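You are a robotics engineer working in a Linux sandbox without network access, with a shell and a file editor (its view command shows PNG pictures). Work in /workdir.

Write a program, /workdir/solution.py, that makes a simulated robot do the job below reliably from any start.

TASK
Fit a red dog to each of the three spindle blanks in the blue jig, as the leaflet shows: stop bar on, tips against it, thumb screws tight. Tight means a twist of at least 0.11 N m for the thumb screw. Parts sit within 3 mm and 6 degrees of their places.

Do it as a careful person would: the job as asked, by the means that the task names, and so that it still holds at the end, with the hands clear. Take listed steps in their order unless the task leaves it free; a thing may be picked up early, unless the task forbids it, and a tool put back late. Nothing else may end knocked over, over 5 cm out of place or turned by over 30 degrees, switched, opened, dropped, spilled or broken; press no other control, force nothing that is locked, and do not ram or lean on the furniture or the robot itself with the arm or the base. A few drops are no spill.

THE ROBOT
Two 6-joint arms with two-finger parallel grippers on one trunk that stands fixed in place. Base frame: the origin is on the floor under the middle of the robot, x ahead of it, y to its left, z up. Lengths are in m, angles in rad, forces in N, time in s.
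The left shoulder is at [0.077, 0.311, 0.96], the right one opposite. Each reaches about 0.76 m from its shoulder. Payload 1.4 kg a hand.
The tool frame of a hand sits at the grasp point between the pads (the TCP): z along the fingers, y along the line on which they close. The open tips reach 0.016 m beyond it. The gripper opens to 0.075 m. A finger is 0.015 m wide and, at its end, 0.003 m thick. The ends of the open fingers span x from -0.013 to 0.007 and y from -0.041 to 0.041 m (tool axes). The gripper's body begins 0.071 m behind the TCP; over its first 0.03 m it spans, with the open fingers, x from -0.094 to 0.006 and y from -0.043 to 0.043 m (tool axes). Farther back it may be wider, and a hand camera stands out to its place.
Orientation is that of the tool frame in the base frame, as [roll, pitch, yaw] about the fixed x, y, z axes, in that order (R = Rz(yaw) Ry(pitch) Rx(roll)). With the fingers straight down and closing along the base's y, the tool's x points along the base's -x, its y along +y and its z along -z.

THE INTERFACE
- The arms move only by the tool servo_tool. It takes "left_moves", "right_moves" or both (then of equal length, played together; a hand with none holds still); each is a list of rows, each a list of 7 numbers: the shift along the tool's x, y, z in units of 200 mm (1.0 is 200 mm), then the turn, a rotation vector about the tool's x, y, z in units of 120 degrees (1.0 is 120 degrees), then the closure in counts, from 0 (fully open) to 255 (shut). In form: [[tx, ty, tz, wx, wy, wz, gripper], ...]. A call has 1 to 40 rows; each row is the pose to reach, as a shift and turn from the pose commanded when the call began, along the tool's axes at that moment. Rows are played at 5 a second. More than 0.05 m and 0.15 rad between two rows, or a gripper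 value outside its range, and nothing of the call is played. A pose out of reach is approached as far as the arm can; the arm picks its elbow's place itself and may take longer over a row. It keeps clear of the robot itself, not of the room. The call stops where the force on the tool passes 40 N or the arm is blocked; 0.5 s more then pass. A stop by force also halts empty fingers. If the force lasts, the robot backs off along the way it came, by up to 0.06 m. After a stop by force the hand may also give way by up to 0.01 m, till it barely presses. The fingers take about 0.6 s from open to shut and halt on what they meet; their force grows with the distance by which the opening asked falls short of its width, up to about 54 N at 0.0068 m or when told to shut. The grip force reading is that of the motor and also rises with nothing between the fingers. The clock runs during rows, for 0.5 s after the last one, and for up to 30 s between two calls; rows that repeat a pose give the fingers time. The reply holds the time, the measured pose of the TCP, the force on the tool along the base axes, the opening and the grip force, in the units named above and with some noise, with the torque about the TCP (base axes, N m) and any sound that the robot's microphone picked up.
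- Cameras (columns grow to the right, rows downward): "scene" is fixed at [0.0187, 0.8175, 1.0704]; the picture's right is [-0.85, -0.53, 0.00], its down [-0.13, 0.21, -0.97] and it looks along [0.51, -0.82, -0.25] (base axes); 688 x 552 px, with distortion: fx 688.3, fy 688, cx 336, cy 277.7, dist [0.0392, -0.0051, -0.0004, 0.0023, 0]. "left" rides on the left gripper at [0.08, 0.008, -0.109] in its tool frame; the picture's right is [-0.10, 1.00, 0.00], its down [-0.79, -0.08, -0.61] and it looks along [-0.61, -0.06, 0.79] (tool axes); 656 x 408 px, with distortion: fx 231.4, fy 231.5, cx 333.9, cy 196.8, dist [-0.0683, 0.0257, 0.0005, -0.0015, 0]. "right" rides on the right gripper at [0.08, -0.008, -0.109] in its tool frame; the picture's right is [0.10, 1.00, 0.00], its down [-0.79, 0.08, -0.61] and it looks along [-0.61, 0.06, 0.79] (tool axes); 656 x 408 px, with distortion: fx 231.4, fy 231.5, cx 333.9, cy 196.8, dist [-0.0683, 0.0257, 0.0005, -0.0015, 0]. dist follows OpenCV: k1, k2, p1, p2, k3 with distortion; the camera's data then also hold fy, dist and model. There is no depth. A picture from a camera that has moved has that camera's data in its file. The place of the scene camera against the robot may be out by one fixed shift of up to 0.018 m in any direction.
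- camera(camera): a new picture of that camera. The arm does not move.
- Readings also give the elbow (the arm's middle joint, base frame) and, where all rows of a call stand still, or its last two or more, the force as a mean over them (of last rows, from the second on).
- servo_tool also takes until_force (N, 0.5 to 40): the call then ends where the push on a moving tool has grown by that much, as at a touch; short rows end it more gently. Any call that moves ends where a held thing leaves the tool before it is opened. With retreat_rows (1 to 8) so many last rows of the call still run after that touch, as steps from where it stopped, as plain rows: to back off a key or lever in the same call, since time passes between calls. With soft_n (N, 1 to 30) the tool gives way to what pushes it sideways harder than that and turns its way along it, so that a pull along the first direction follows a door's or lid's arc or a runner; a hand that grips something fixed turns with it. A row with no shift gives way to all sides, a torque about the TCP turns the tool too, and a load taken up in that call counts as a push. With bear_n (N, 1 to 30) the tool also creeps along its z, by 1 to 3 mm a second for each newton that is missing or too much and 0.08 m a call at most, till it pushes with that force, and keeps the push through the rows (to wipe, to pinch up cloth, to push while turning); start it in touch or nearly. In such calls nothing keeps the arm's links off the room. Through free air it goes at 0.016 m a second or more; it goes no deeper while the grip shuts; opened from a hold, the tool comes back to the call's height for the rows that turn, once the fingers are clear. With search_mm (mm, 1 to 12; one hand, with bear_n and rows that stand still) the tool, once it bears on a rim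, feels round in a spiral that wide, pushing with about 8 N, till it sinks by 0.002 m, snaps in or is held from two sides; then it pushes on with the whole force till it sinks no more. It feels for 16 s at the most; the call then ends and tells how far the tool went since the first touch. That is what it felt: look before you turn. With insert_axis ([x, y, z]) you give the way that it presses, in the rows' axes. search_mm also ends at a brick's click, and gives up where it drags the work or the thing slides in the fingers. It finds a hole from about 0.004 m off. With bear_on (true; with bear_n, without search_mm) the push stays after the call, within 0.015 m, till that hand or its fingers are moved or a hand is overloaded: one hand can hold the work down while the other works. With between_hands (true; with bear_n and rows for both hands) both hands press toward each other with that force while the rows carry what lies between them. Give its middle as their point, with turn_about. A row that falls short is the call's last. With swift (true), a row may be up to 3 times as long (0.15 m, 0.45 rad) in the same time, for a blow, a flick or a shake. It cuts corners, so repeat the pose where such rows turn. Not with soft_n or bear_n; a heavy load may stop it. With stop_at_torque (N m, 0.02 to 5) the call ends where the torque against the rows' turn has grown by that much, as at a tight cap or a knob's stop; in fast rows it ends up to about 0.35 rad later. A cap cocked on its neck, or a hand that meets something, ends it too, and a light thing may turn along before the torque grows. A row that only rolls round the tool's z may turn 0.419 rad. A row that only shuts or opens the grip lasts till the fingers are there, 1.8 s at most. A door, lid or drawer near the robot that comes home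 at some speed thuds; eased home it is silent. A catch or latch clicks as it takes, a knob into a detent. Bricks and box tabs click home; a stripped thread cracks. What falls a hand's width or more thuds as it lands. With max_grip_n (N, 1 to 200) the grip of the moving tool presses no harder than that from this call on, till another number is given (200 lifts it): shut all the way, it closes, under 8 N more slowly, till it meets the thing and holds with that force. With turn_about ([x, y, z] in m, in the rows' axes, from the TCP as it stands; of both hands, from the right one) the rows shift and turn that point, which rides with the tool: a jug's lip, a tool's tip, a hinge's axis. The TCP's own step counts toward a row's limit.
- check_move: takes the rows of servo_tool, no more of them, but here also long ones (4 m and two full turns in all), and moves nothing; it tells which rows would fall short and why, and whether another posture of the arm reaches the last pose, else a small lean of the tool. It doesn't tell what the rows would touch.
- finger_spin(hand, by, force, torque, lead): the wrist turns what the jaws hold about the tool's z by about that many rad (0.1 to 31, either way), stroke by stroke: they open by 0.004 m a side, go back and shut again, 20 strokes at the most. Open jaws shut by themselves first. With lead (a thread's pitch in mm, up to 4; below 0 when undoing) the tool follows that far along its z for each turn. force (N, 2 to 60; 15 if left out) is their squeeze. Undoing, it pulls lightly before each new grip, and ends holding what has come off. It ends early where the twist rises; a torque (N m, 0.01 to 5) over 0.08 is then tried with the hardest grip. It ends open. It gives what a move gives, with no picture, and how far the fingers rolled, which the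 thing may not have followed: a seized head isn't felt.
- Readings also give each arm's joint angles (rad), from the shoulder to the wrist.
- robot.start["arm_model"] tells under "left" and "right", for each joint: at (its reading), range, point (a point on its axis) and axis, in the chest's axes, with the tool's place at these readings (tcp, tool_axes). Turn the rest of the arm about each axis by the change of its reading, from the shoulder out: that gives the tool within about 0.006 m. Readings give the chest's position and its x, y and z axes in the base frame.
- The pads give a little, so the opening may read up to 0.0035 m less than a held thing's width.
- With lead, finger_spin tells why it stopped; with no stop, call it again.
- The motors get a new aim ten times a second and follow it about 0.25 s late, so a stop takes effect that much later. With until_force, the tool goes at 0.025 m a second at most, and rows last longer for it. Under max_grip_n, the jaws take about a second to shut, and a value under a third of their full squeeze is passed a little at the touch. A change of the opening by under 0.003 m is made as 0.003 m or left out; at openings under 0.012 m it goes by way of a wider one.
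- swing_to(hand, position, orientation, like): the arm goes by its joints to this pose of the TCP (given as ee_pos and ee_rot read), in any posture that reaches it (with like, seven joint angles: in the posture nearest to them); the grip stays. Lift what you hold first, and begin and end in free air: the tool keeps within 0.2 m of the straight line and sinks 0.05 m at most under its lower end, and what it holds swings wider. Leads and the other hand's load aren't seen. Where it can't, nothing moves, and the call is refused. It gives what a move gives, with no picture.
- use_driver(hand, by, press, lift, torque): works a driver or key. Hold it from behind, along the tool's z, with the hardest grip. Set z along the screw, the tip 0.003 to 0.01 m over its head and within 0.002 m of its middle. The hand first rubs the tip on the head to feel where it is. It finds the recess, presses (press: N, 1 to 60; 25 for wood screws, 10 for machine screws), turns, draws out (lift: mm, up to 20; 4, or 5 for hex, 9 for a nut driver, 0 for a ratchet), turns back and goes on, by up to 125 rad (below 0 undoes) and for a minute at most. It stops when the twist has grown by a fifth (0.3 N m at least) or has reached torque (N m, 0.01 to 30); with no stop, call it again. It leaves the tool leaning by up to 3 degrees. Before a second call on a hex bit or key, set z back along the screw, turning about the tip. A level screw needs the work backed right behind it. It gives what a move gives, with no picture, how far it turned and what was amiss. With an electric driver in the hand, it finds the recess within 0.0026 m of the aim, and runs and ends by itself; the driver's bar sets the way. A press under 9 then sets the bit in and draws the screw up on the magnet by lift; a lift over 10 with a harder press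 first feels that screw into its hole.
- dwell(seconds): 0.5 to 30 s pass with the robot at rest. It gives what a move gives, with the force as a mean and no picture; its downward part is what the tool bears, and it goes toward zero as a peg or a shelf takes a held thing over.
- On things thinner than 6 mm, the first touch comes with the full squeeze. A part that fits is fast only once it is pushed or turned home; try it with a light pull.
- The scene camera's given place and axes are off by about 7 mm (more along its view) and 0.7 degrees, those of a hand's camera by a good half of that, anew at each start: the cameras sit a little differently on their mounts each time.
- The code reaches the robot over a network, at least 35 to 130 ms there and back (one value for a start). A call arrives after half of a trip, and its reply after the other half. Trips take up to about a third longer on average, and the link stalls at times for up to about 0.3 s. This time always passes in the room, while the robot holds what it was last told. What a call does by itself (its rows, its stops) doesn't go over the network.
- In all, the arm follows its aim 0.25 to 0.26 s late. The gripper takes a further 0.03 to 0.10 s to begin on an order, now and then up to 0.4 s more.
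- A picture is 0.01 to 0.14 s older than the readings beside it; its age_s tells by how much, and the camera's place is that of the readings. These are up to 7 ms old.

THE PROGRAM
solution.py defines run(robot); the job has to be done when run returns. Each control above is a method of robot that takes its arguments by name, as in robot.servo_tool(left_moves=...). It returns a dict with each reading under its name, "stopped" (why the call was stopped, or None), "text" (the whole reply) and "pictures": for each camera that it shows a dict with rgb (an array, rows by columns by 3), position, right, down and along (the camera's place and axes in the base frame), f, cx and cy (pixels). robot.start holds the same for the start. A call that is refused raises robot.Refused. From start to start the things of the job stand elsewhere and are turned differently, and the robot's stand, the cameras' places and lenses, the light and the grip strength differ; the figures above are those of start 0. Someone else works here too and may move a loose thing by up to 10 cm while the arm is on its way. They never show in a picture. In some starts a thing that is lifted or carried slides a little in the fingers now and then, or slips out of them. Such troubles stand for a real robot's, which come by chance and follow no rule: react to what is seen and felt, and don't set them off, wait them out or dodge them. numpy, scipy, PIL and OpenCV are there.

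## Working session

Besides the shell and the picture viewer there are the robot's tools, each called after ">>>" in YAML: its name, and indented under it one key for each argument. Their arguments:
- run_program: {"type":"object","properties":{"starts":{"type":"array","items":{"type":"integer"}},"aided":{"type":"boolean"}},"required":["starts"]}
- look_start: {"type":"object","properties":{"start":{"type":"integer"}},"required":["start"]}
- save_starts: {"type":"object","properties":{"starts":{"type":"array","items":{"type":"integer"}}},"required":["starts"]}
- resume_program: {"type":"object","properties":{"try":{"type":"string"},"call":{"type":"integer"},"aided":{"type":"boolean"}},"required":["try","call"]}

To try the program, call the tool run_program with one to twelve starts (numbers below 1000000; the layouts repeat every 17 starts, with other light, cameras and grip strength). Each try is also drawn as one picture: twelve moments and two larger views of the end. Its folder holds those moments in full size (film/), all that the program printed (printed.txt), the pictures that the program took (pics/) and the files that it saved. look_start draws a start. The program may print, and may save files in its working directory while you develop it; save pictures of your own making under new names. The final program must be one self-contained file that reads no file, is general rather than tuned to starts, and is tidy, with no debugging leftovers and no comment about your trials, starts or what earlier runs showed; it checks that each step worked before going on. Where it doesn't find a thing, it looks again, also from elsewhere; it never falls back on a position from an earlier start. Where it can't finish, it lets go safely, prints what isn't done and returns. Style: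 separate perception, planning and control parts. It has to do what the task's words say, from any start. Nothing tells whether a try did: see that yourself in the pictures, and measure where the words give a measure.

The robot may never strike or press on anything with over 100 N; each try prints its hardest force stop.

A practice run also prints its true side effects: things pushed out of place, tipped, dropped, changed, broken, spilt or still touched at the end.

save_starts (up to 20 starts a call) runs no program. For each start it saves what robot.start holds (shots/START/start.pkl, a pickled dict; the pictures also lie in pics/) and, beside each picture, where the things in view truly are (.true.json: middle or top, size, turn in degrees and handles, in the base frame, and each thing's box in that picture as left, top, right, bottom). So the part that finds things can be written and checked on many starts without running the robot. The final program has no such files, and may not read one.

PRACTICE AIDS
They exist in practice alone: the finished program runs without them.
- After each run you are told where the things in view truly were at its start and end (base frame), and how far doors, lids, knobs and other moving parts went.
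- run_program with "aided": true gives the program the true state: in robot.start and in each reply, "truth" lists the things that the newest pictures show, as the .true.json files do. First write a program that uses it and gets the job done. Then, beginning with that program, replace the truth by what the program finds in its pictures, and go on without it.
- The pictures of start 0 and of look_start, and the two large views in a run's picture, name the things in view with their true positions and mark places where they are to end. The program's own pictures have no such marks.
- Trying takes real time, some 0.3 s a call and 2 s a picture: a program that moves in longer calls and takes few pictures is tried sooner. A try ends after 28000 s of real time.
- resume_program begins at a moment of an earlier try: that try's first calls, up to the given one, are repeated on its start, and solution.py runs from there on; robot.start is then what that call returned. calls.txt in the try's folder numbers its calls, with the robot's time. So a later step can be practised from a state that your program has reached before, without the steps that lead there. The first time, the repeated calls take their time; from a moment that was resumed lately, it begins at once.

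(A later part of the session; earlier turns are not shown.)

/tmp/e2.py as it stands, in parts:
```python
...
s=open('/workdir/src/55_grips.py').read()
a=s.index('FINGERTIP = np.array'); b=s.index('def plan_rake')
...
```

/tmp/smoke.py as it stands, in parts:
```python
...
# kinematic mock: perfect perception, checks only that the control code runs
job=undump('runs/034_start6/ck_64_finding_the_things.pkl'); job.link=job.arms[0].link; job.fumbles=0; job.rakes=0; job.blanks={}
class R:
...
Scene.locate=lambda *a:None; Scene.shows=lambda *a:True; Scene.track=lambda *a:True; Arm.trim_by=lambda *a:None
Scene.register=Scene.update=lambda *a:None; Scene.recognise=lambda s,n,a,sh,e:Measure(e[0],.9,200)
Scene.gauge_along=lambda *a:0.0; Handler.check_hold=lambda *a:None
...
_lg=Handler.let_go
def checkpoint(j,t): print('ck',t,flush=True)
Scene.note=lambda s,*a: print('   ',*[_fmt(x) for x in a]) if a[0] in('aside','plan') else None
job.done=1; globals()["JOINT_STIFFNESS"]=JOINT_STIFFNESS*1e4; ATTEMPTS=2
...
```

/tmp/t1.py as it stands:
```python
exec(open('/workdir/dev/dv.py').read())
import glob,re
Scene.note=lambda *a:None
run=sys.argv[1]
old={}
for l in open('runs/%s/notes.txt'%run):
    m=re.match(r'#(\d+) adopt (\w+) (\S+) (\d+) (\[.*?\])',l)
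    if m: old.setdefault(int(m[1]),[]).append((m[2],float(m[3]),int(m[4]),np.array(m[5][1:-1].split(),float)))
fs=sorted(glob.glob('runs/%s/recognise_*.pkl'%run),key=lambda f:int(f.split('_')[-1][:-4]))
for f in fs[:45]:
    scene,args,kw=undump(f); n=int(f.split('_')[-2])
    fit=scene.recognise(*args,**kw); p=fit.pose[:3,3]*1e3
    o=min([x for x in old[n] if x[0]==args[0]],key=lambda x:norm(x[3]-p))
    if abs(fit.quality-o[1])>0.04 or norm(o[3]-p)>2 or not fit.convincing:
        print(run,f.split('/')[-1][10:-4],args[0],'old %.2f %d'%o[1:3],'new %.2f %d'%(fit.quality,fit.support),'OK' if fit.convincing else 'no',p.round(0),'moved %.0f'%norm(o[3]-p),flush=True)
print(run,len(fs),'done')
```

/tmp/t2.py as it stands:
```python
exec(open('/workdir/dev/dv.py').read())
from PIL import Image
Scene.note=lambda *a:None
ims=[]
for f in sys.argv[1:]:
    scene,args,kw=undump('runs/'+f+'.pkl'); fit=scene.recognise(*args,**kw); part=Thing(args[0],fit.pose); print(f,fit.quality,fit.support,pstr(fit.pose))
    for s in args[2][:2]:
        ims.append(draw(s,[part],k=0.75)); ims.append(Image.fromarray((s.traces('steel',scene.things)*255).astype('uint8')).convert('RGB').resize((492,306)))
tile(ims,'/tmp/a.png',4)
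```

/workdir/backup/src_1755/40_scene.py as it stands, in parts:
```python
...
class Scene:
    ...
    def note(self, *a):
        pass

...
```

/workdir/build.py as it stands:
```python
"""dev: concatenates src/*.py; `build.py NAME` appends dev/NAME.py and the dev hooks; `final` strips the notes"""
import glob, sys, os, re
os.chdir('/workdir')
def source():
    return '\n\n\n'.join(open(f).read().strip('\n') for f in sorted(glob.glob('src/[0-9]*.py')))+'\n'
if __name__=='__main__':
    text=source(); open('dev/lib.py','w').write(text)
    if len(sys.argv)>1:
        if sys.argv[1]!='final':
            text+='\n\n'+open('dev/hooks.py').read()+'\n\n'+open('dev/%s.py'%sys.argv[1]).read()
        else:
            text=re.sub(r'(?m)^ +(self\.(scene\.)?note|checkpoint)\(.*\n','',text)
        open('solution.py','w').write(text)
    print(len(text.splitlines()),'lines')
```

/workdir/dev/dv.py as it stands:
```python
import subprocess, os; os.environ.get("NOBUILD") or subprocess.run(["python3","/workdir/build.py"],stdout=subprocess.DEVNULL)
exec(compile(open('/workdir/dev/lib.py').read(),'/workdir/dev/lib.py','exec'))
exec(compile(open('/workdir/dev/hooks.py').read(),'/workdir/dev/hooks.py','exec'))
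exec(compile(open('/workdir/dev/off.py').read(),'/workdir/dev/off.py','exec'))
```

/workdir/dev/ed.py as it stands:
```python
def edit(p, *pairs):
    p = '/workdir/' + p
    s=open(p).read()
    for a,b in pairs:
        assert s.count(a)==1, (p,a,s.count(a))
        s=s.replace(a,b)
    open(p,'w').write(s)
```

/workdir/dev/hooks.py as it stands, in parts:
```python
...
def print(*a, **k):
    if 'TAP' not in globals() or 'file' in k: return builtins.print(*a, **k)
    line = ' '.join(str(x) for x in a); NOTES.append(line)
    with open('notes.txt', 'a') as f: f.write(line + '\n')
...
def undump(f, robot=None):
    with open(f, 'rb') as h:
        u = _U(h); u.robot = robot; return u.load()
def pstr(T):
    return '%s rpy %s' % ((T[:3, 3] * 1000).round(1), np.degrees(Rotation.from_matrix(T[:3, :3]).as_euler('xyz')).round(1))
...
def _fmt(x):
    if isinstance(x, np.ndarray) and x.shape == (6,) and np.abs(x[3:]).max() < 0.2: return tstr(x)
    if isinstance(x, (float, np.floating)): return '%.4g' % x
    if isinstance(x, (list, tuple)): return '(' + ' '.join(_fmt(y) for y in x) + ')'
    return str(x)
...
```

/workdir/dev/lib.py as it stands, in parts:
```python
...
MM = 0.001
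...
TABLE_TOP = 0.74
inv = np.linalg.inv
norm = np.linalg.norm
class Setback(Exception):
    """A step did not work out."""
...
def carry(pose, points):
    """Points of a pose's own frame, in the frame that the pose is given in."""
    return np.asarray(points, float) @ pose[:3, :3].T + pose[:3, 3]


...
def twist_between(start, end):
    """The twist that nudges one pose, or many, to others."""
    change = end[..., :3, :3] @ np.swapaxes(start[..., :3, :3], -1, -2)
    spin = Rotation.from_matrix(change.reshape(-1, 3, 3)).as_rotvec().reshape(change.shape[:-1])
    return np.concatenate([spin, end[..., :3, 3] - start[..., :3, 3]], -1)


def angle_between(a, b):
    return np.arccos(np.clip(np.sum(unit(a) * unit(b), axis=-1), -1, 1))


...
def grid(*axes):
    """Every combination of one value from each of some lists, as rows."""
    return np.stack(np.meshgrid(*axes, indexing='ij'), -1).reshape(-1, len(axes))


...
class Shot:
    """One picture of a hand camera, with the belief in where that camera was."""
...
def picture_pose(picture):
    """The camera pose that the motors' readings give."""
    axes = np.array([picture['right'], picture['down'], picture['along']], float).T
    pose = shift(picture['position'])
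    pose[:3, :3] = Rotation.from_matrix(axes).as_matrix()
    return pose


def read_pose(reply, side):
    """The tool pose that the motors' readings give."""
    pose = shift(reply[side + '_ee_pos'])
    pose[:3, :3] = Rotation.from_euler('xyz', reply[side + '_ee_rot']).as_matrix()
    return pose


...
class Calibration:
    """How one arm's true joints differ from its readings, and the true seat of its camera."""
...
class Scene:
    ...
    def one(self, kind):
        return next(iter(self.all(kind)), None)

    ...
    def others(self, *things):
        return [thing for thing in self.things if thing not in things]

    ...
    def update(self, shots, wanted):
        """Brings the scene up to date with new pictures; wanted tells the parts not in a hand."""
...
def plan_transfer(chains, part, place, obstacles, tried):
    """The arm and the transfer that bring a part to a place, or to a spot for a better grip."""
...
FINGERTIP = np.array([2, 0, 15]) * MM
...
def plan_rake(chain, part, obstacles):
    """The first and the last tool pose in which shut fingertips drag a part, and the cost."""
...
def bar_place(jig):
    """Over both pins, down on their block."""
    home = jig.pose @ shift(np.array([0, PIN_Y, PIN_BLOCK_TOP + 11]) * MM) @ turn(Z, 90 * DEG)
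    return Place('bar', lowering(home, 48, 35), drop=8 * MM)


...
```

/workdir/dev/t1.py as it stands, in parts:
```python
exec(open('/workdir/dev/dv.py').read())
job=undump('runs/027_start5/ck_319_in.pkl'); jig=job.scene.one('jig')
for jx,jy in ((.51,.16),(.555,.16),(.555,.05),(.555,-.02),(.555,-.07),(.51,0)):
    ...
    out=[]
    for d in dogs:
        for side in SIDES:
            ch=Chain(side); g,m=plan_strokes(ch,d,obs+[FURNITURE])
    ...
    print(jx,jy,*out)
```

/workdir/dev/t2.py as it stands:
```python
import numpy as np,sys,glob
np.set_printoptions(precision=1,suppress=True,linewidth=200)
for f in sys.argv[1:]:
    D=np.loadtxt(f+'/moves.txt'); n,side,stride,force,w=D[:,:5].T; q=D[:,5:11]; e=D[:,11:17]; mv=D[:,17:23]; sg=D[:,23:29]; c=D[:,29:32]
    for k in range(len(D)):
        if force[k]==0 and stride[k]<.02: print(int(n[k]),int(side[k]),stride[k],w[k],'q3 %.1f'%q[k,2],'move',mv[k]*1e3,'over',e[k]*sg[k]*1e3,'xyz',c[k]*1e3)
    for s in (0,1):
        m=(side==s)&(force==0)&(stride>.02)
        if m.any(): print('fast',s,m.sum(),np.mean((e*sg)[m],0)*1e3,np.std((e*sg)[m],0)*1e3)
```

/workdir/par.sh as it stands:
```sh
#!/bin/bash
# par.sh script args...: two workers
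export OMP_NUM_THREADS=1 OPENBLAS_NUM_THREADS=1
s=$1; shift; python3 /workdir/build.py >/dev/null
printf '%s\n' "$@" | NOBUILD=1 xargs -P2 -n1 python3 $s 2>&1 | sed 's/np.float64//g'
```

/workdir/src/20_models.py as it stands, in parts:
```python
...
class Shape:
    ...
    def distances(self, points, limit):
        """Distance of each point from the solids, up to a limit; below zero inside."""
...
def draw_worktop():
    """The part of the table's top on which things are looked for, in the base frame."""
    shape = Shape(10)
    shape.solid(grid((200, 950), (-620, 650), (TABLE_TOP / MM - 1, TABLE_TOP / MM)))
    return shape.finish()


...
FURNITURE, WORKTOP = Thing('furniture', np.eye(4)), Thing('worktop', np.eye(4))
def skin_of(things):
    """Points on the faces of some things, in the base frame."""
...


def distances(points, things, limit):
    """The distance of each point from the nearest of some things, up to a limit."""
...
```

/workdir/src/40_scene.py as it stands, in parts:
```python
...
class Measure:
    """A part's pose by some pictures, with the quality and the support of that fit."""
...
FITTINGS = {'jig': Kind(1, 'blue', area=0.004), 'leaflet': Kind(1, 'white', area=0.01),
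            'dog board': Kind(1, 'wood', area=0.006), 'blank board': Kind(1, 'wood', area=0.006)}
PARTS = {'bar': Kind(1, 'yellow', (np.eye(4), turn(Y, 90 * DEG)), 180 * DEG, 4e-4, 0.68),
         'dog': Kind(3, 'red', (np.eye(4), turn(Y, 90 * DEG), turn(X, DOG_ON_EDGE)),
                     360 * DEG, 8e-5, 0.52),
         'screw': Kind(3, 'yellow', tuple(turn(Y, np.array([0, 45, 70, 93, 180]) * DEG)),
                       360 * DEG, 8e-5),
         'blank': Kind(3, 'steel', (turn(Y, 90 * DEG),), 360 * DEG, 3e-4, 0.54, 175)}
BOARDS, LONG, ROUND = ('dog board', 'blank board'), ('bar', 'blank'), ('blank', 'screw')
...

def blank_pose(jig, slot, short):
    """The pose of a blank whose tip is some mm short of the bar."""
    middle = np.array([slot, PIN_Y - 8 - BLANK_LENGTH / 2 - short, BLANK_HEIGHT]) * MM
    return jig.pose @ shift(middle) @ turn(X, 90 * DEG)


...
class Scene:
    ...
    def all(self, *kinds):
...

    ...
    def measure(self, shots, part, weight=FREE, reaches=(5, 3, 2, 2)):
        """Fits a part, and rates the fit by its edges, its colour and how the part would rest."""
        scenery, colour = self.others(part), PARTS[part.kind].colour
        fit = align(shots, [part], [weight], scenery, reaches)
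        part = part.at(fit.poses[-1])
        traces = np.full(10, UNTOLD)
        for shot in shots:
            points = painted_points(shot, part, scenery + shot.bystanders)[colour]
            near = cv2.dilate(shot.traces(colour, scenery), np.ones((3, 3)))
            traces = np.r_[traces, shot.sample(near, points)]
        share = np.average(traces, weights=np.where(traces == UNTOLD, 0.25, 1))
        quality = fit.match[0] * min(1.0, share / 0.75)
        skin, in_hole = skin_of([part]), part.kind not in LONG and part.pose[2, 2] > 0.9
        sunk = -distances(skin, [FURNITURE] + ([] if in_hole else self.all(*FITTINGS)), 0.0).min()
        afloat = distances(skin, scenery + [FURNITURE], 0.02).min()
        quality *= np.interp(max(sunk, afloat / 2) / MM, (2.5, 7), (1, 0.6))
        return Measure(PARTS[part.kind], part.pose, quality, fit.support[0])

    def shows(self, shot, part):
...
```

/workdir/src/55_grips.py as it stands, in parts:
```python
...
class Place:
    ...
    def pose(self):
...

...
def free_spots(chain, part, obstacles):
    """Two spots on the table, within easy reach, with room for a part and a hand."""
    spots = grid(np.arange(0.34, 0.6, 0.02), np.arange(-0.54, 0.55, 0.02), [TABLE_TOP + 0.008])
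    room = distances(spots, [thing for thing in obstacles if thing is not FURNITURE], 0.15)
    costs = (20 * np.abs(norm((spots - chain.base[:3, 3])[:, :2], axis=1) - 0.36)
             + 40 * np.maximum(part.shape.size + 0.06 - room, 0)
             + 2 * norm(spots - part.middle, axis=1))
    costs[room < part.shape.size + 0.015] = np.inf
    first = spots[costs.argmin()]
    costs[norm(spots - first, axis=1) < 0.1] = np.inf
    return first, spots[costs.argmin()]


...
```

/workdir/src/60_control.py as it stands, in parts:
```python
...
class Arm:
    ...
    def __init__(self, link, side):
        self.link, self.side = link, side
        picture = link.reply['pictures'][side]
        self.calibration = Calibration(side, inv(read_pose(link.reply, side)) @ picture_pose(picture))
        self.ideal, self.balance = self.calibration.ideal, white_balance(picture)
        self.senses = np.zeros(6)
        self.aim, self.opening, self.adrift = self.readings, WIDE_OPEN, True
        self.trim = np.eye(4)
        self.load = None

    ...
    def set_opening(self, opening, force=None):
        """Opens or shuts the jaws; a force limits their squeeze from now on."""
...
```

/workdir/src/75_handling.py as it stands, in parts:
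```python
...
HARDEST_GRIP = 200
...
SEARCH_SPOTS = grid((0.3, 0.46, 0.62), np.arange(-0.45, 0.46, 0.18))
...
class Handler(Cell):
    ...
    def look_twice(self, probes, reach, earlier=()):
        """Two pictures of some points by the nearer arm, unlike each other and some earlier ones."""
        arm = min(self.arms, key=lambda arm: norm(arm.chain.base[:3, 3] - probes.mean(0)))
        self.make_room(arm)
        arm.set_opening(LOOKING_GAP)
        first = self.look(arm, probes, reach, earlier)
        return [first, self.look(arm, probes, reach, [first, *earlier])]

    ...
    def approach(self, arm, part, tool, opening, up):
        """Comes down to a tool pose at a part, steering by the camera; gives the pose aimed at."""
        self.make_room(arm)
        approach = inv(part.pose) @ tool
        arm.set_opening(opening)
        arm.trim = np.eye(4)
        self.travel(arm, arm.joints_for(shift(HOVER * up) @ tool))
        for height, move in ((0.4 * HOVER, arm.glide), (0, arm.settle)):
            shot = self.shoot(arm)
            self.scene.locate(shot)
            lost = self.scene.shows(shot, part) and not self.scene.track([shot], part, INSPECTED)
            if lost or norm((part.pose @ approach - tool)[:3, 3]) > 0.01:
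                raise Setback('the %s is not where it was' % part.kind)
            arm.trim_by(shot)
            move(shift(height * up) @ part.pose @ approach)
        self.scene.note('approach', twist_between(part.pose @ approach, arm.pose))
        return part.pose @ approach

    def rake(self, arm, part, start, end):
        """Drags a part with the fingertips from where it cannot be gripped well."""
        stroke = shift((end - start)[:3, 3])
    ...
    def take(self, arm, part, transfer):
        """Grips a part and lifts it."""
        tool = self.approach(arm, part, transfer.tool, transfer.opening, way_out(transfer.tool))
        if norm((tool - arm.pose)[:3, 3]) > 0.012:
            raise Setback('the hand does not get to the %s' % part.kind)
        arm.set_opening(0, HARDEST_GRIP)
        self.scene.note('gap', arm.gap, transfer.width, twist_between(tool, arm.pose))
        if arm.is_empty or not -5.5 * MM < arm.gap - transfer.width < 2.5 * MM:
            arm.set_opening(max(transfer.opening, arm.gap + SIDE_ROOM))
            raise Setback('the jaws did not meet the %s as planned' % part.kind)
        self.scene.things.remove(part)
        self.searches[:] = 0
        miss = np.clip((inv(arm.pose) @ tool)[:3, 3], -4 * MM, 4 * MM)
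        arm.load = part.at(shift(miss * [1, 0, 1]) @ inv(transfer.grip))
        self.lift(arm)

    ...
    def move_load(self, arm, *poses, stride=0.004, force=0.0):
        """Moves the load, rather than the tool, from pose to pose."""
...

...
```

View /tmp/a.png

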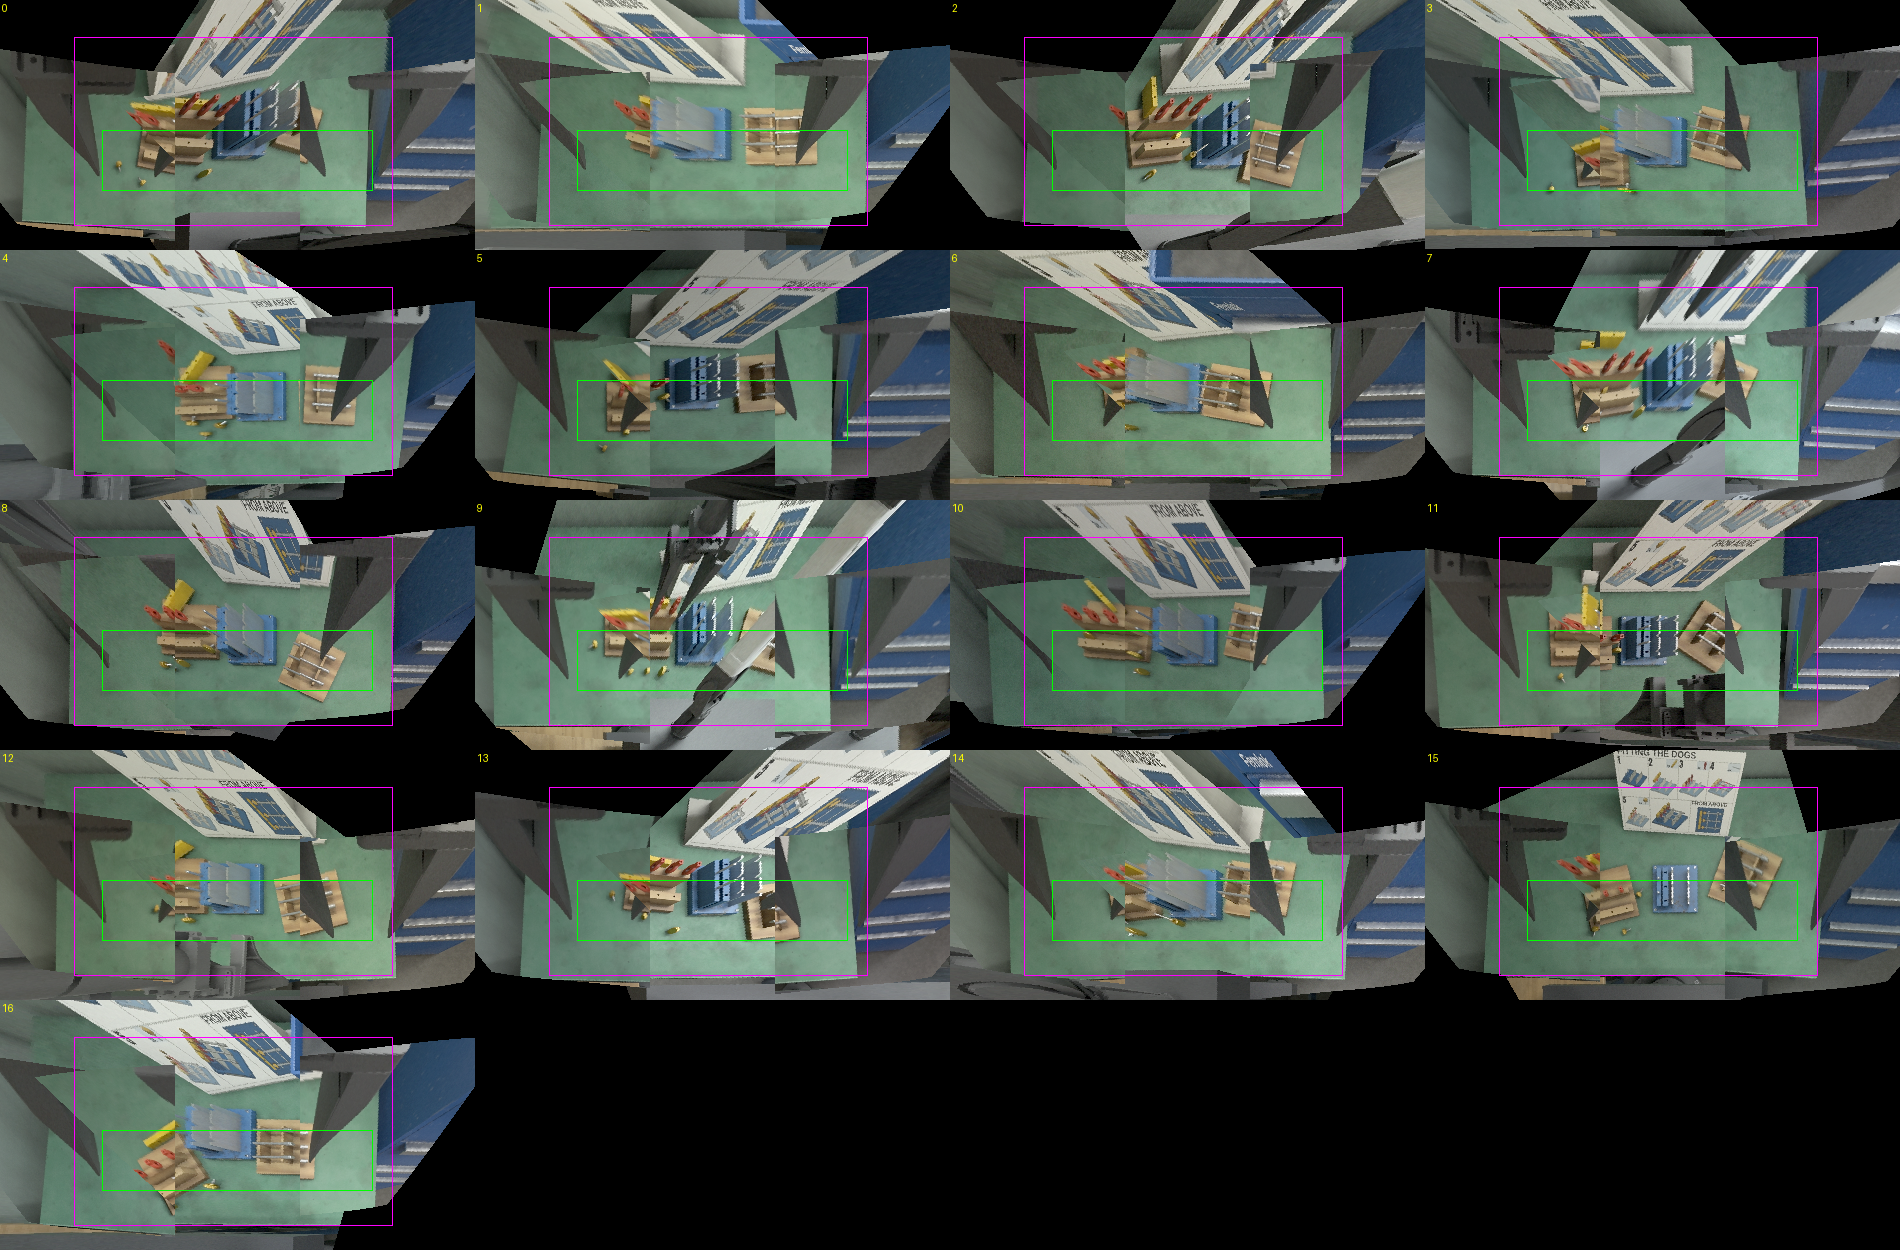

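```bash
cd /workdir && cat > /tmp/e4.py <<'E'
exec(open('/workdir/dev/ed.py').read())
edit('src/20_models.py',
 ("grid((200, 950), (-620, 650),", "grid((215, 950), (-560, 650),"))
edit('src/55_grips.py',
 ("    spots = grid(np.arange(0.34, 0.6, 0.02), np.arange(-0.54, 0.55, 0.02), [TABLE_TOP + 0.008])\n",
  "    spots = grid(np.arange(0.32, 0.6, 0.02), np.arange(-0.38, 0.53, 0.02), [TABLE_TOP + 0.008])\n"))
edit('src/40_scene.py',
 ("""        skin, in_hole = skin_of([part]), part.kind not in LONG and part.pose[2, 2] > 0.9
        sunk = -distances(skin, [FURNITURE] + ([] if in_hole else self.all(*FITTINGS)), 0.0).min()
        afloat = distances(skin, scenery + [FURNITURE], 0.02).min()
        quality *= np.interp(max(sunk, afloat / 2) / MM, (2.5, 7), (1, 0.6))
        return Measure(PARTS[part.kind], part.pose, quality, fit.support[0])
""",
"""        quality *= np.interp(unrest(part, scenery) / MM, (2.5, 7), (1, 0.6))
        return Measure(PARTS[part.kind], part.pose, quality, fit.support[0])
"""),
 ("""def blank_pose(jig, slot, short):
""",
'''def unrest(part, scenery):
    """How far a part is sunk into the fittings, or half as far as either end of it is afloat."""
    skin, in_hole = skin_of([part]), part.kind not in LONG and part.pose[2, 2] > 0.9
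    fittings = [thing for thing in scenery if thing.kind in FITTINGS and not in_hole]
    gaps = distances(skin, scenery + [FURNITURE], 0.02)
    along = (skin - part.middle) @ (part.lengthwise * [1, 1, 0])
    afloat = max(gaps[along < 0.012].min(), gaps[along > -0.012].min())
    return max(-distances(skin, fittings + [FURNITURE], 0.0).min(), afloat / 2)


def blank_pose(jig, slot, short):
'''))
E
python3 /tmp/e4.py && python3 build.py && awk 'length>100 && !/note\(/ {print FILENAME": "FNR}' src/*.py; time ./par.sh /tmp/t1.py 042_start49 042_start40 042_start51 042_start47
```

```text
3121 lines
src/60_control.py: 36
src/75_handling.py: 36
042_start49 237_11 blank old 0.64 423 new 0.70 419 OK [ 524. -299.  770.] moved 0
042_start49 337_13 blank old 0.85 429 new 0.77 440 OK [ 618. -333.  770.] moved 0
042_start40 361_13 blank old 0.55 445 new 0.61 445 OK [ 560. -219.  770.] moved 0
042_start49 632_15 screw old 0.73 369 new 0.78 369 OK [370. 150. 751.] moved 0
042_start49 829_16 blank old 0.60 172 new 0.78 371 OK [484. -73. 798.] moved 161
042_start40 361_14 blank old 0.55 445 new 0.61 445 OK [ 560. -219.  770.] moved 0
042_start40 361_15 blank old 0.55 445 new 0.61 445 OK [ 560. -219.  770.] moved 0
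042_start49 842_17 blank old 0.14 377 new 0.30 186 no [ 695. -134.  786.] moved 196
042_start49 842_18 blank old 0.47 85 new 0.25 4 no [ 593. -404.  822.] moved 88
042_start40 361_16 blank old 0.54 110 new 0.39 151 no [ 510. -591.  754.] moved 14
042_start49 852_19 blank old 0.55 155 new 0.13 385 no [ 780. -301.  807.] moved 157
042_start40 378_17 blank old 0.57 446 new 0.68 446 OK [ 560. -218.  770.] moved 0
042_start49 852_20 blank old 0.08 87 new 0.06 27 no [ 562. -318.  848.] moved 75
042_start49 862_21 blank old 0.72 99 new 0.40 39 no [ 528. -517.  767.] moved 111
042_start40 378_18 blank old 0.57 448 new 0.66 449 OK [ 560. -219.  770.] moved 0
042_start49 869_22 blank old 0.08 197 new 0.11 107 no [ 531. -321.  861.] moved 95
042_start49 869_23 blank old 0.53 101 new 0.02 139 no [ 520. -404.  797.] moved 73
042_start40 378_19 blank old 0.57 448 new 0.66 448 OK [ 560. -219.  770.] moved 0
042_start49 879_24 blank old 0.66 125 new 0.32 109 no [ 340. -611.  745.] moved 52
042_start40 378_20 blank old 0.87 82 new 0.37 136 no [ 501. -495.  761.] moved 23
042_start49 886_25 blank old 0.16 235 new 0.19 257 no [ 293. -734.  748.] moved 114
042_start40 388_21 blank old 0.46 342 new 0.26 281 no [ 466. -518.  797.] moved 9
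042_start49 910_26 blank old 0.15 118 new 0.05 89 no [ 542. -340.  754.] moved 28
042_start49 917_27 blank old 0.68 147 new 0.55 154 no [ 194. -239.  751.] moved 2
042_start40 388_22 blank old 0.46 342 new 0.19 311 no [ 461. -595.  785.] moved 78
042_start49 917_28 blank old 0.34 193 new 0.05 155 no [ 654. -341.  760.] moved 33
042_start40 388_23 blank old 0.46 342 new 0.23 117 no [ 432. -562.  800.] moved 60
042_start49 917_29 blank old 0.66 177 new 0.43 167 no [ 249. -246.  795.] moved 1
042_start40 398_24 blank old 0.40 235 new 0.21 251 no [ 317. -506.  841.] moved 137
042_start49 924_30 blank old 0.64 75 new 0.47 327 no [ 184. -233.  743.] moved 72
042_start49 938_31 blank old 0.28 48 new 0.12 154 no [ 235. -252.  804.] moved 52
042_start49 938_32 blank old 0.66 142 new 0.59 224 OK [440. -33. 749.] moved 82
042_start40 29 done
042_start49 948_33 blank old 0.34 211 new 0.16 196 no [ 449. -133.  753.] moved 103
042_start49 948_34 blank old 0.30 90 new 0.29 217 no [446. -33. 745.] moved 69
042_start49 948_35 blank old 0.85 76 new 0.08 205 no [ 566. -208.  785.] moved 72
042_start49 958_36 blank old 0.30 134 new 0.27 200 no [ 465. -351.  813.] moved 68
042_start49 958_37 blank old 0.52 127 new 0.59 120 no [ 354. -620.  752.] moved 8
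042_start49 958_38 blank old 0.30 134 new 0.48 126 no [ 418. -444.  786.] moved 83
042_start49 958_39 blank old 0.75 116 new 0.38 127 no [ 482. -517.  770.] moved 100
042_start49 968_40 blank old 0.50 263 new 0.10 212 no [ 303. -647.  859.] moved 92
042_start49 968_41 blank old 0.50 263 new 0.17 433 no [ 306. -616.  747.] moved 70
042_start49 985_42 blank old 0.11 71 new 0.10 116 no [ 486. -318.  825.] moved 66
042_start49 999_43 blank old 0.35 179 new 0.29 180 no [ 480. -418.  821.] moved 35
042_start49 1006_44 blank old 0.19 38 new 0.13 128 no [ 505. -366.  846.] moved 74
042_start49 61 done
042_start51 209_14 bar old 0.51 246 new 0.50 290 no [544. 245. 761.] moved 0
042_start51 209_15 bar old 0.50 300 new 0.50 291 no [544. 245. 761.] moved 0
042_start51 209_16 bar old 0.50 300 new 0.50 291 no [544. 245. 761.] moved 0
042_start51 209_17 bar old 0.51 248 new 0.49 249 no [544. 245. 761.] moved 0
042_start47 231_11 blank old 0.71 437 new 0.76 439 OK [ 506. -230.  770.] moved 0
042_start47 276_12 blank old 0.78 403 new 0.88 403 OK [ 456. -235.  770.] moved 0
042_start51 243_22 dog old 0.81 166 new 0.93 165 OK [511. 225. 800.] moved 2
042_start47 329_13 blank old 0.82 409 new 0.87 409 OK [ 407. -241.  770.] moved 0
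042_start47 602_15 screw old 0.00 256 new 0.00 338 no [390. 163. 759.] moved 4
042_start47 21 done
042_start51 637_31 screw old 0.70 381 new 0.74 384 OK [336.  59. 751.] moved 0
042_start51 1147_36 screw old 0.77 376 new 0.76 378 OK [356. 503. 751.] moved 3
042_start51 37 done
real	3m47.923s
user	6m53.189s
sys	0m18.454s
```

```bash
cd /workdir && python3 /tmp/t2.py 042_start49/recognise_938_32 042_start51/recognise_209_14 && grep -v -E "locate|track|sight" runs/042_start51/notes.txt | sed -n 1,70p | cut -c1-190
```

```text
042_start49/recognise_938_32 0.5898274237752655 224.0 [440.4 -32.9 749.1] rpy [  2.2  88.8 -91. ]
042_start51/recognise_209_14 0.5010453572806679 290.0 [544.3 245.4 761. ] rpy [ -0.1   0.4 175.4]
#64 adopt blank 0.8304 395 [ 510.5 -184.9  770.3] rpy [178.8  89.7  73.1]
#64 adopt blank 0.8308 526 [ 559.  -198.8  770.3] rpy [  -1.5   89.8 -107.3]
#64 adopt blank 0.8694 513 [ 607.5 -212.5  769.6] rpy [-160.6   90.    93.9]
#64 adopt bar 0.9717 777 [589.4 283.3 761.1] rpy [ 0.1 -0.3 -3.2]
#64 adopt dog 0.8326 442 [519.2 287.1 798.2] rpy [ 0.6  0.3 88.7]
#64 adopt dog 0.8889 378 [516.  227.2 798.6] rpy [  0.4   0.1 -92.7]
#64 adopt dog 0.8715 498 [522.6 347.3 798.4] rpy [ 0.5  0.1 87. ]
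#64 adopt screw 0.7594 532 [365.6 189.3 750.7] rpy [ -0.1  88.5 107.6]
#64 adopt screw 0.8653 475 [413.3 465.8 751.9] rpy [-175.8   89.6 -161.9]
#64 adopt screw 0.7613 356 [354.5 365.  752. ] rpy [111.7  89.4 -22.7]
checkpoint 64 finding_the_things clock 131.9 cpu 74
#71 adopt bar 0.9264 156 [540.3 290.1 759. ] rpy [-179.1    1.7   -4.1]
#71 rake left inf 10.26
#88 approach rot [1.4  4.04 0.19] mm [-20.3   0.6  32.3]
#89 raked rot [9.29 3.95 3.1 ] mm [-19.4   50.82  29.77] [-5.5  7.8 11.9]
#98 adopt bar 0.8052 313 [541.5 271.5 761.6] rpy [ -0.   -4.4 176.3]
#98 rake left inf inf
stop bar: there is no way to grip the bar
checkpoint 98 setback clock 255.3 cpu 136
#108 adopt bar 0.9889 360 [542.4 287.9 761.8] rpy [ 0.1  6.5 -3.8]
#108 rake left inf inf
stop bar: there is no way to grip the bar
checkpoint 108 setback clock 302.6 cpu 167
#118 adopt bar 0.9932 293 [543.2 287.9 761.1] rpy [ 0.1 -0.  -3.7]
#118 rake left inf 10.52
#135 approach rot [ 1.39  3.53 -0.18] mm [-18.68  -1.31  42.67]
#136 raked rot [8.9  3.33 2.21] mm [-17.3   48.51  39.05] [-3.   6.3 15.5]
#145 adopt bar 0.9477 172 [549.3 324.  761.5] rpy [-179.7   -3.5  175.7]
#145 rake left inf 10.22
#162 approach rot [ 0.19 -0.38 -0.24] mm [ 1.54 -1.8   0.15]
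#163 raked rot [ 1.22 -0.52  0.03] mm [1.72 6.05 1.73] [-1.8  1.1  1.9]
#172 adopt bar 0.9744 351 [545.7 265.1 761.3] rpy [ 0.2 -0.7 -4.8]
#172 rake left inf inf
stop bar: there is no way to grip the bar
checkpoint 172 setback clock 499.7 cpu 265
#182 adopt bar 0.9516 351 [545.  265.1 761.6] rpy [ 0.1  5.2 -4.9]
#182 rake left inf 10.31
#199 approach rot [ 0.17 -1.04 -0.12] mm [4.02 1.18 2.2 ]
#200 raked rot [1.18 0.04 0.58] mm [0.16 6.78 1.08] [-0.9  0.4  2.3]
#209 adopt bar 0.504 300 [544.4 245.4 760.9] rpy [  0.    0.8 175.3]
#209 adopt bar 0.509 246 [544.3 245.4 761. ] rpy [ -0.1   0.5 175.4]
#209 adopt bar 0.509 246 [544.3 245.4 761. ] rpy [ -0.1   0.5 175.4]
#209 adopt bar 0.5086 248 [544.3 245.5 761. ] rpy [ 0.1 -0.4 -4.6]
stop bar: the bar is not where it was
checkpoint 209 setback clock 616.3 cpu 321
#212 search bar [0.54 0.21]
#219 adopt bar 0.9085 306 [543.4 245.3 761.6] rpy [ 0.2  4.4 -4.6]
#226 adopt bar 0.9905 420 [544.3 245.6 760.8] rpy [ 0.1  0.4 -4.7]
#226 rake left inf 8.601
#233 approach rot [-0.3   0.41  0.11] mm [-0.14  1.33  0.08]
#234 raked rot [-2.22  1.3  -0.67] mm [ -5.06 -13.4   -6.98] [-3.4  0.6 -0.1]
#243 adopt bar 0.7379 355 [552.  251.7 760.2] rpy [  -0.1   -0.6 -174.9]
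#243 adopt dog 0.8 370 [517.4 281.8 798.8] rpy [  0.   -0.2 -97.2]
#243 adopt dog 0.8072 166 [510.8 223.6 798.9] rpy [-0.4  0.  82.9]
#243 plan left 2.219 True [ 0.  10.7 14.5] rpy [180.  24. -90.] (0.07 1.05 1.1 0.94 1.15 -1.4)
#260 approach rot [-0.11 -0.12  0.21] mm [ 0.65  1.34 -0.52]
#261 gap 0.0155 0.016 rot [-0.11 -0.27  0.28] mm [1.46 1.46 0.41]
#263 hold ((0.97 194) (0.97 194) (0.98 194) (0.97 191)) rot [ 0.5  -0.23 -0.37] mm [ 1.26 -0.19  0.65]
#274 bar miss [ -0.27  -0.01 -12.59]
#280 confirm bar True rot [ 2.06  0.06 -0.15] mm [0.3  0.1  0.15]
checkpoint 280 stop_bar clock 795.4 cpu 386
#288 adopt dog 0.8427 356 [509.5 221.8 798.7] rpy [ 0.6 -0.3 82.2]
#288 adopt dog 0.8211 190 [523.5 340.8 800. ] rpy [ -1.3   0.8 -97.5]
#288 plan left 0.5672 True [-0.   3.8  7.9] rpy [180.  36.  90.] (0.18 0.56 1.97 0.02 1.6 0.04)
#295 approach rot [-0.16  0.04  0.14] mm [-0.3   1.37 -0.22]
#296 gap 0.0118 0.0118 rot [-0.14  0.15  0.14] mm [-0.41  1.28 -0.19]
#298 hold ((0.9 147) (0.94 141) (0.98 157) (0.87 171)) rot [ 0.92 -3.5   0.83] mm [-1.18 -0.04  0.18]
#309 tip miss [3.21 0.32 0.09] [-0.72  0.69  0.  ] (0.4 0.81 1.41 0.3 1.78 0.41)
#317 tip miss [ 0.14 -0.09 -2.01] [-0.69 -0.72  0.  ] (0.47 0.88 1.28 0.44 1.92 0.39)
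#318 dog down rot [ 0.12 -0.14 -0.18] mm [ 0.41 -0.3   8.65] [-1.7  2.1  5.4]
```

View /tmp/a.png

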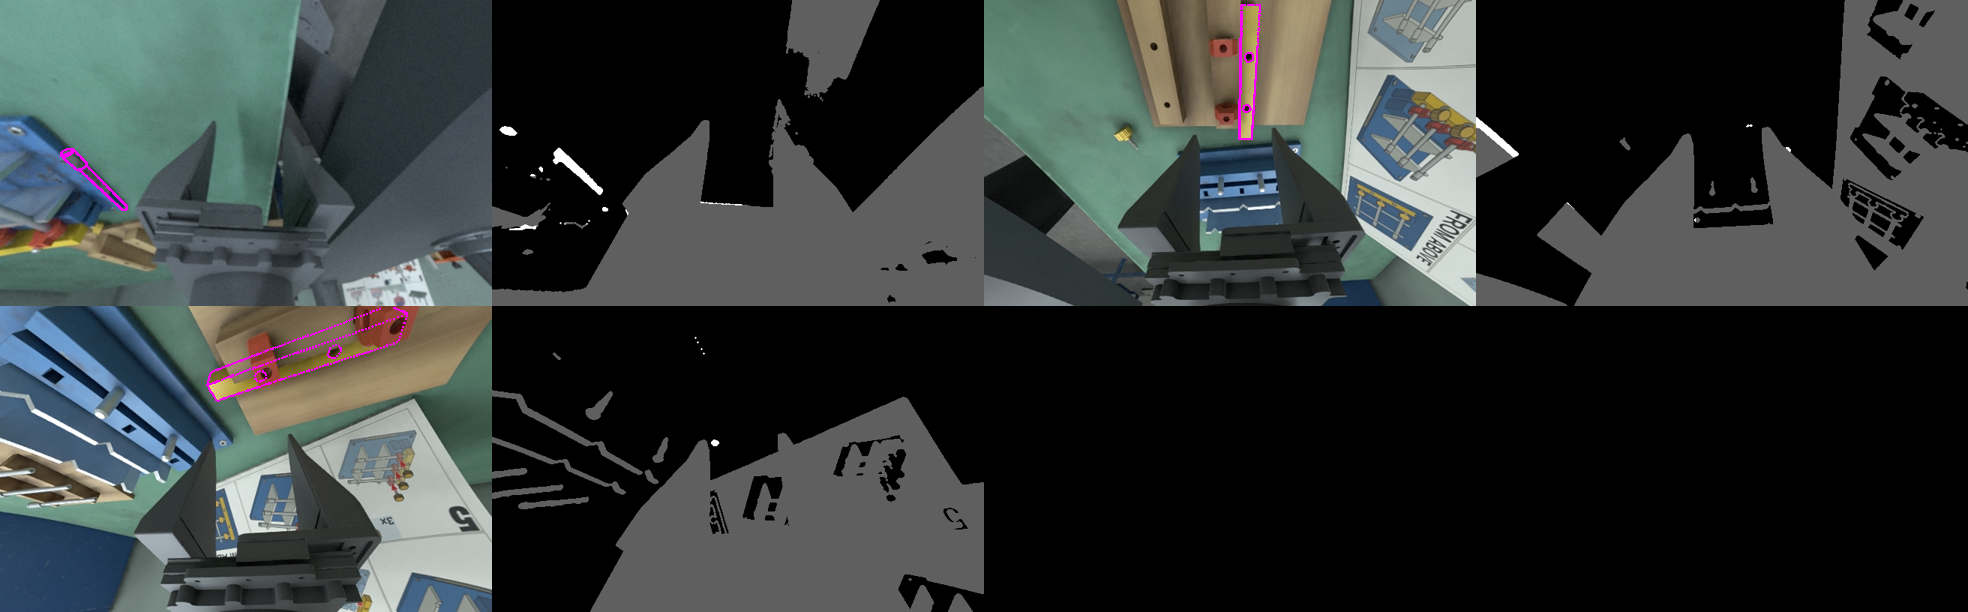

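```bash
cd /workdir && ls runs/042_start51/ck_* | head -30; cat > /tmp/r3.py <<'E'
exec(open('/workdir/dev/dv.py').read())
import glob,time
Shot.__setstate__=lambda s,d: s.__dict__.update(d)
f=glob.glob('runs/042_start51/ck_%s_*.pkl'%sys.argv[1])[0]
job=undump(f); sc=job.scene; bar=sc.one('bar'); print(f,pstr(bar.pose))
obst=sc.others(bar)+[FURNITURE]; t0=time.time()
k,tr=plan_transfer(job.chains,bar,bar_place(sc.one('jig')),obst,[])
print(' transfer',k,tr and (tr.cost,pstr(tr.grip)),'%.0fs'%(time.time()-t0))
for ch in job.chains:
    t0=time.time(); path,c=plan_rake(ch,bar,obst)
    if path is None: print(' no rake','%.0fs'%(time.time()-t0)); continue
    tip=carry(path[0],FINGERTIP)
    print(' rake cost %.1f'%c,'tip',((tip-bar.middle)*1e3).round(),'stroke',((path[1]-path[0])[:3,3]*1e3).round(),'tilt %.0f'%np.degrees(angle_between(path[0][:3,2],-Z)),'%.1fs'%(time.time()-t0),flush=True)
E
./par.sh /tmp/r3.py 64 98 108 172
```

```text
runs/042_start51/ck_108_setback.pkl
runs/042_start51/ck_1109_middle_thumb_screw.pkl
runs/042_start51/ck_1116_near_tip.pkl
runs/042_start51/ck_1374_near_thumb_screw.pkl
runs/042_start51/ck_1375_end.pkl
runs/042_start51/ck_172_setback.pkl
runs/042_start51/ck_209_setback.pkl
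runs/042_start51/ck_280_stop_bar.pkl
runs/042_start51/ck_323_far_dog.pkl
runs/042_start51/ck_368_middle_dog.pkl
runs/042_start51/ck_409_near_dog.pkl
runs/042_start51/ck_466_far_blank.pkl
runs/042_start51/ck_523_middle_blank.pkl
runs/042_start51/ck_580_near_blank.pkl
runs/042_start51/ck_587_far_tip.pkl
runs/042_start51/ck_619_setback.pkl
runs/042_start51/ck_64_finding_the_things.pkl
runs/042_start51/ck_839_far_thumb_screw.pkl
runs/042_start51/ck_846_middle_tip.pkl
runs/042_start51/ck_917_setback.pkl
runs/042_start51/ck_98_setback.pkl
runs/042_start51/ck_64_finding_the_things.pkl [589.4 283.3 761.1] rpy [ 0.1 -0.3 -3.2]
 transfer 0 ((2.219889794073794), '[-0.   2.7 14.9] rpy [180.  18.  90.]') 2s
 rake cost 4.1 tip [-23. -29.   1.] stroke [ 50. -33.   0.] tilt 16 0.1s
 no rake 0s
runs/042_start51/ck_98_setback.pkl [541.5 271.5 761.6] rpy [ -0.   -4.4 176.3]
 transfer None None 23s
 rake cost 10.2 tip [ -5. -70.  11.] stroke [ 4. 60.  0.] tilt 0 0.9s
 no rake 0s
runs/042_start51/ck_108_setback.pkl [542.4 287.9 761.8] rpy [ 0.1  6.5 -3.8]
 transfer None None 23s
 rake cost 9.5 tip [ 5. 70. 11.] stroke [ -4. -60.   0.] tilt 0 0.7s
 no rake 0s
runs/042_start51/ck_172_setback.pkl [545.7 265.1 761.2] rpy [ 0.2 -0.7 -4.8]
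 transfer None None 22s
 rake cost 8.4 tip [ 6. 77.  6.] stroke [ -5. -60.   0.] tilt 0 0.6s
 no rake 0s
```

```bash
cd /workdir && cat > /tmp/e5.py <<'E'
exec(open('/workdir/dev/ed.py').read())
edit('src/75_handling.py',
 ("""        self.scene.note('approach', twist_between(part.pose @ approach, arm.pose))
        return part.pose @ approach
""","""        self.scene.note('approach', twist_between(part.pose @ approach, arm.pose))
        if norm((part.pose @ approach - arm.pose)[:3, 3]) > 0.012:
            raise Setback('the hand does not get to the %s' % part.kind)
        return part.pose @ approach
"""),
 ("""        if norm((tool - arm.pose)[:3, 3]) > 0.012:
            raise Setback('the hand does not get to the %s' % part.kind)
        arm.set_opening(0, HARDEST_GRIP)
""","""        arm.set_opening(0, HARDEST_GRIP)
"""),
 ('''"""Two pictures of some points by the nearer arm, unlike each other and some earlier ones."""''',
  '''"""Two pictures of some points by the nearer arm, unlike each other and earlier ones."""'''))
edit('src/60_control.py',
 ("""        self.calibration = Calibration(side, inv(read_pose(link.reply, side)) @ picture_pose(picture))
""","""        given_mount = inv(read_pose(link.reply, side)) @ picture_pose(picture)
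        self.calibration = Calibration(side, given_mount)
"""))
edit('dev/smoke.py',
 ("job=undump('runs/034_start6/ck_64_finding_the_things.pkl');", "import glob; Shot.__setstate__=lambda s,d: s.__dict__.update(d)\njob=undump(glob.glob('runs/%s/ck_*finding*.pkl'%sys.argv[1])[0]); job.searches=np.zeros(len(SEARCH_SPOTS)); job.unclear=[];"),
 ("Measure(e[0],.9,200)","Measure(PARTS[n],e[0],.9,200)"),
 ("def checkpoint(j,t): print('ck',t,flush=True)","def checkpoint(j,t): print(sys.argv[1],'ck',t,flush=True) if t=='setback' else 0"),
 ("print('   ',*[_fmt(x) for x in a]) if a[0] in('aside','plan') else None","print(sys.argv[1],*[_fmt(x) for x in a]) if a[0] in('aside','plan') else None\n_fi=lambda s,a,e,*x: (s.move_load(a,e), print(sys.argv[1],'   feel',a.load.kind,a.joints))\nFitter.feel_in=_fi"))
E
python3 /tmp/e5.py; time ./par.sh dev/smoke.py 042_start47 042_start51 | sort -s -k1,1 | cut -c1-170
```

```text
042_start47 plan left 3.429 True [-0.   4.3 14.5] rpy [180.  24.  90.] (0.07 1.08 1.1 0.52 1.88 1.18)
042_start47 plan left 0.8728 True [ 0.  -4.3  7.5] rpy [-180.   42.  -90.] (0.09 0.69 1.78 -0.05 1.54 -0.03)
042_start47    feel dog [0.53 0.97 1.1  0.42 1.9  0.4 ]
042_start47 plan left 0.4904 True [ 0.  -3.1  8.3] rpy [180.  30. -90.] (-0.03 0.84 1.39 0.42 1.5 -0.12)
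042_start47    feel dog [0.54 0.92 1.1  0.67 1.82 0.48]
042_start47 plan left 0.4433 True [ 0.  -2.4  8.6] rpy [180.  24. -90.] (0.22 0.89 1.29 0.55 1.61 0.09)
042_start47    feel dog [0.58 0.8  1.29 0.71 1.79 0.54]
042_start47 plan right 0.7039 True [ 7.9  0.  -8.3] rpy [180. -72. 180.] (0.15 0.89 1.38 0.88 1.26 -1.53)
042_start47 plan right 0.3284 True [ 4.7  0.  -8.2] rpy [180. -72. 180.] (0.16 0.72 1.7 0.72 1.26 -1.52)
042_start47 plan right 0.3002 True [ 4.7  0.  -8.2] rpy [180. -72. 180.] (0.16 0.57 1.97 0.6 1.25 -1.52)
042_start47 plan left 1.921 True [-6.6  0.   6.2] rpy [180.  54. 180.] (-0.29 0.72 2.19 0.01 0.97 1.96)
042_start47    feel screw [ 0.31  0.93  1.24  0.25  0.92 -0.58]
042_start47 plan left 2.746 True [10.5  0.   3.9] rpy [180. -60. 180.] (0.31 0.47 2.27 0.06 1.2 -0.81)
042_start47    feel screw [0.18 1.22 0.97 0.87 0.52 1.69]
042_start47 plan left 0.5869 False [-9.   0.  -0.7] rpy [ 0. 78.  0.] (-0.22 1.01 1.22 0.68 1.63 0.2)
042_start47 aside
042_start47 plan left 0.4622 True [-3.8  0.   5.9] rpy [180.  36. 180.] (-0.32 0.96 1.63 0.86 2.1 -1.03)
042_start47    feel screw [ 0.47  0.66  1.55  0.43  1.18 -0.59]
042_start51 plan left 2.22 True [-0.   2.7 14.9] rpy [180.  18.  90.] (0.01 1.08 1.06 0.88 1.25 -1.62)
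042_start51 plan left 0.5736 True [ 0.  -3.8  7.9] rpy [180.  36. -90.] (0.18 0.57 1.96 0 1.64 0.11)
042_start51    feel dog [0.42 0.88 1.25 0.46 1.81 0.37]
042_start51 plan left 0.4338 True [-0.   2.4  8.6] rpy [180.  24.  90.] (-0.11 0.71 1.63 0.42 1.5 -0.15)
042_start51    feel dog [0.44 0.84 1.25 0.7  1.74 0.43]
042_start51 plan left 0.345 True [-0.   1.   8.9] rpy [180.  12.  90.] (0.03 0.87 1.32 0.78 1.56 0.01)
042_start51    feel dog [0.45 0.82 1.25 0.9  1.65 0.47]
042_start51 plan right 1.012 True [ 7.6  0.  -7.5] rpy [180. -66. 180.] (0.18 0.96 1.29 0.64 1.24 -1.09)
042_start51 plan right 0.5365 True [ 4.7  0.  -8.2] rpy [180. -72. 180.] (0.25 0.91 1.37 0.72 1.29 -1.03)
042_start51 plan right 0.567 True [ 4.5  0.  -7.7] rpy [180. -66. 180.] (0.15 1.07 1.1 0.63 1.27 -1.14)
042_start51 plan left 3.785 True [12.3  0.   4.8] rpy [180. -60. 180.] (-0.01 0.42 2.38 0.09 2.07 0.66)
042_start51    feel screw [0.05 1.13 1.19 0.55 0.55 1.92]
042_start51 plan left 0.5963 False [-8.6  0.   3. ] rpy [180.  78. 180.] (-0.41 1.11 1.12 1.14 1.61 -0.16)
042_start51 aside
042_start51 plan left 0.4622 True [-3.8  0.   5.9] rpy [180.  36. 180.] (-0.97 0.83 1.9 0.54 1.01 1.36)
042_start51    feel screw [ 0.32  0.73  1.44  0.52  1.12 -0.7 ]
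042_start51 plan left 1.433 True [-6.6  0.   6.2] rpy [180.  54. 180.] (-0.07 0.62 2.44 -0.06 0.99 1.86)
042_start51    feel screw [ 0.27  0.47  2.06 -0.1   0.9  -0.59]
[]
[]
real	1m29.450s
user	2m54.025s
sys	0m0.622s
```

```bash
cd /workdir && python3 build.py x_all && python3 dev/names.py solution.py | head; rm -rf backup/src9; cp -r src backup/src9
```

```text
3279 lines
unused local edge_maps du
unused local edge_maps dv
unused local align spread
unused local painted_points colours
unused local painted_points seen
unused local unrest in_hole
unused local free_notches taken
unused local resample marks
unused local route first
unused local route last
```

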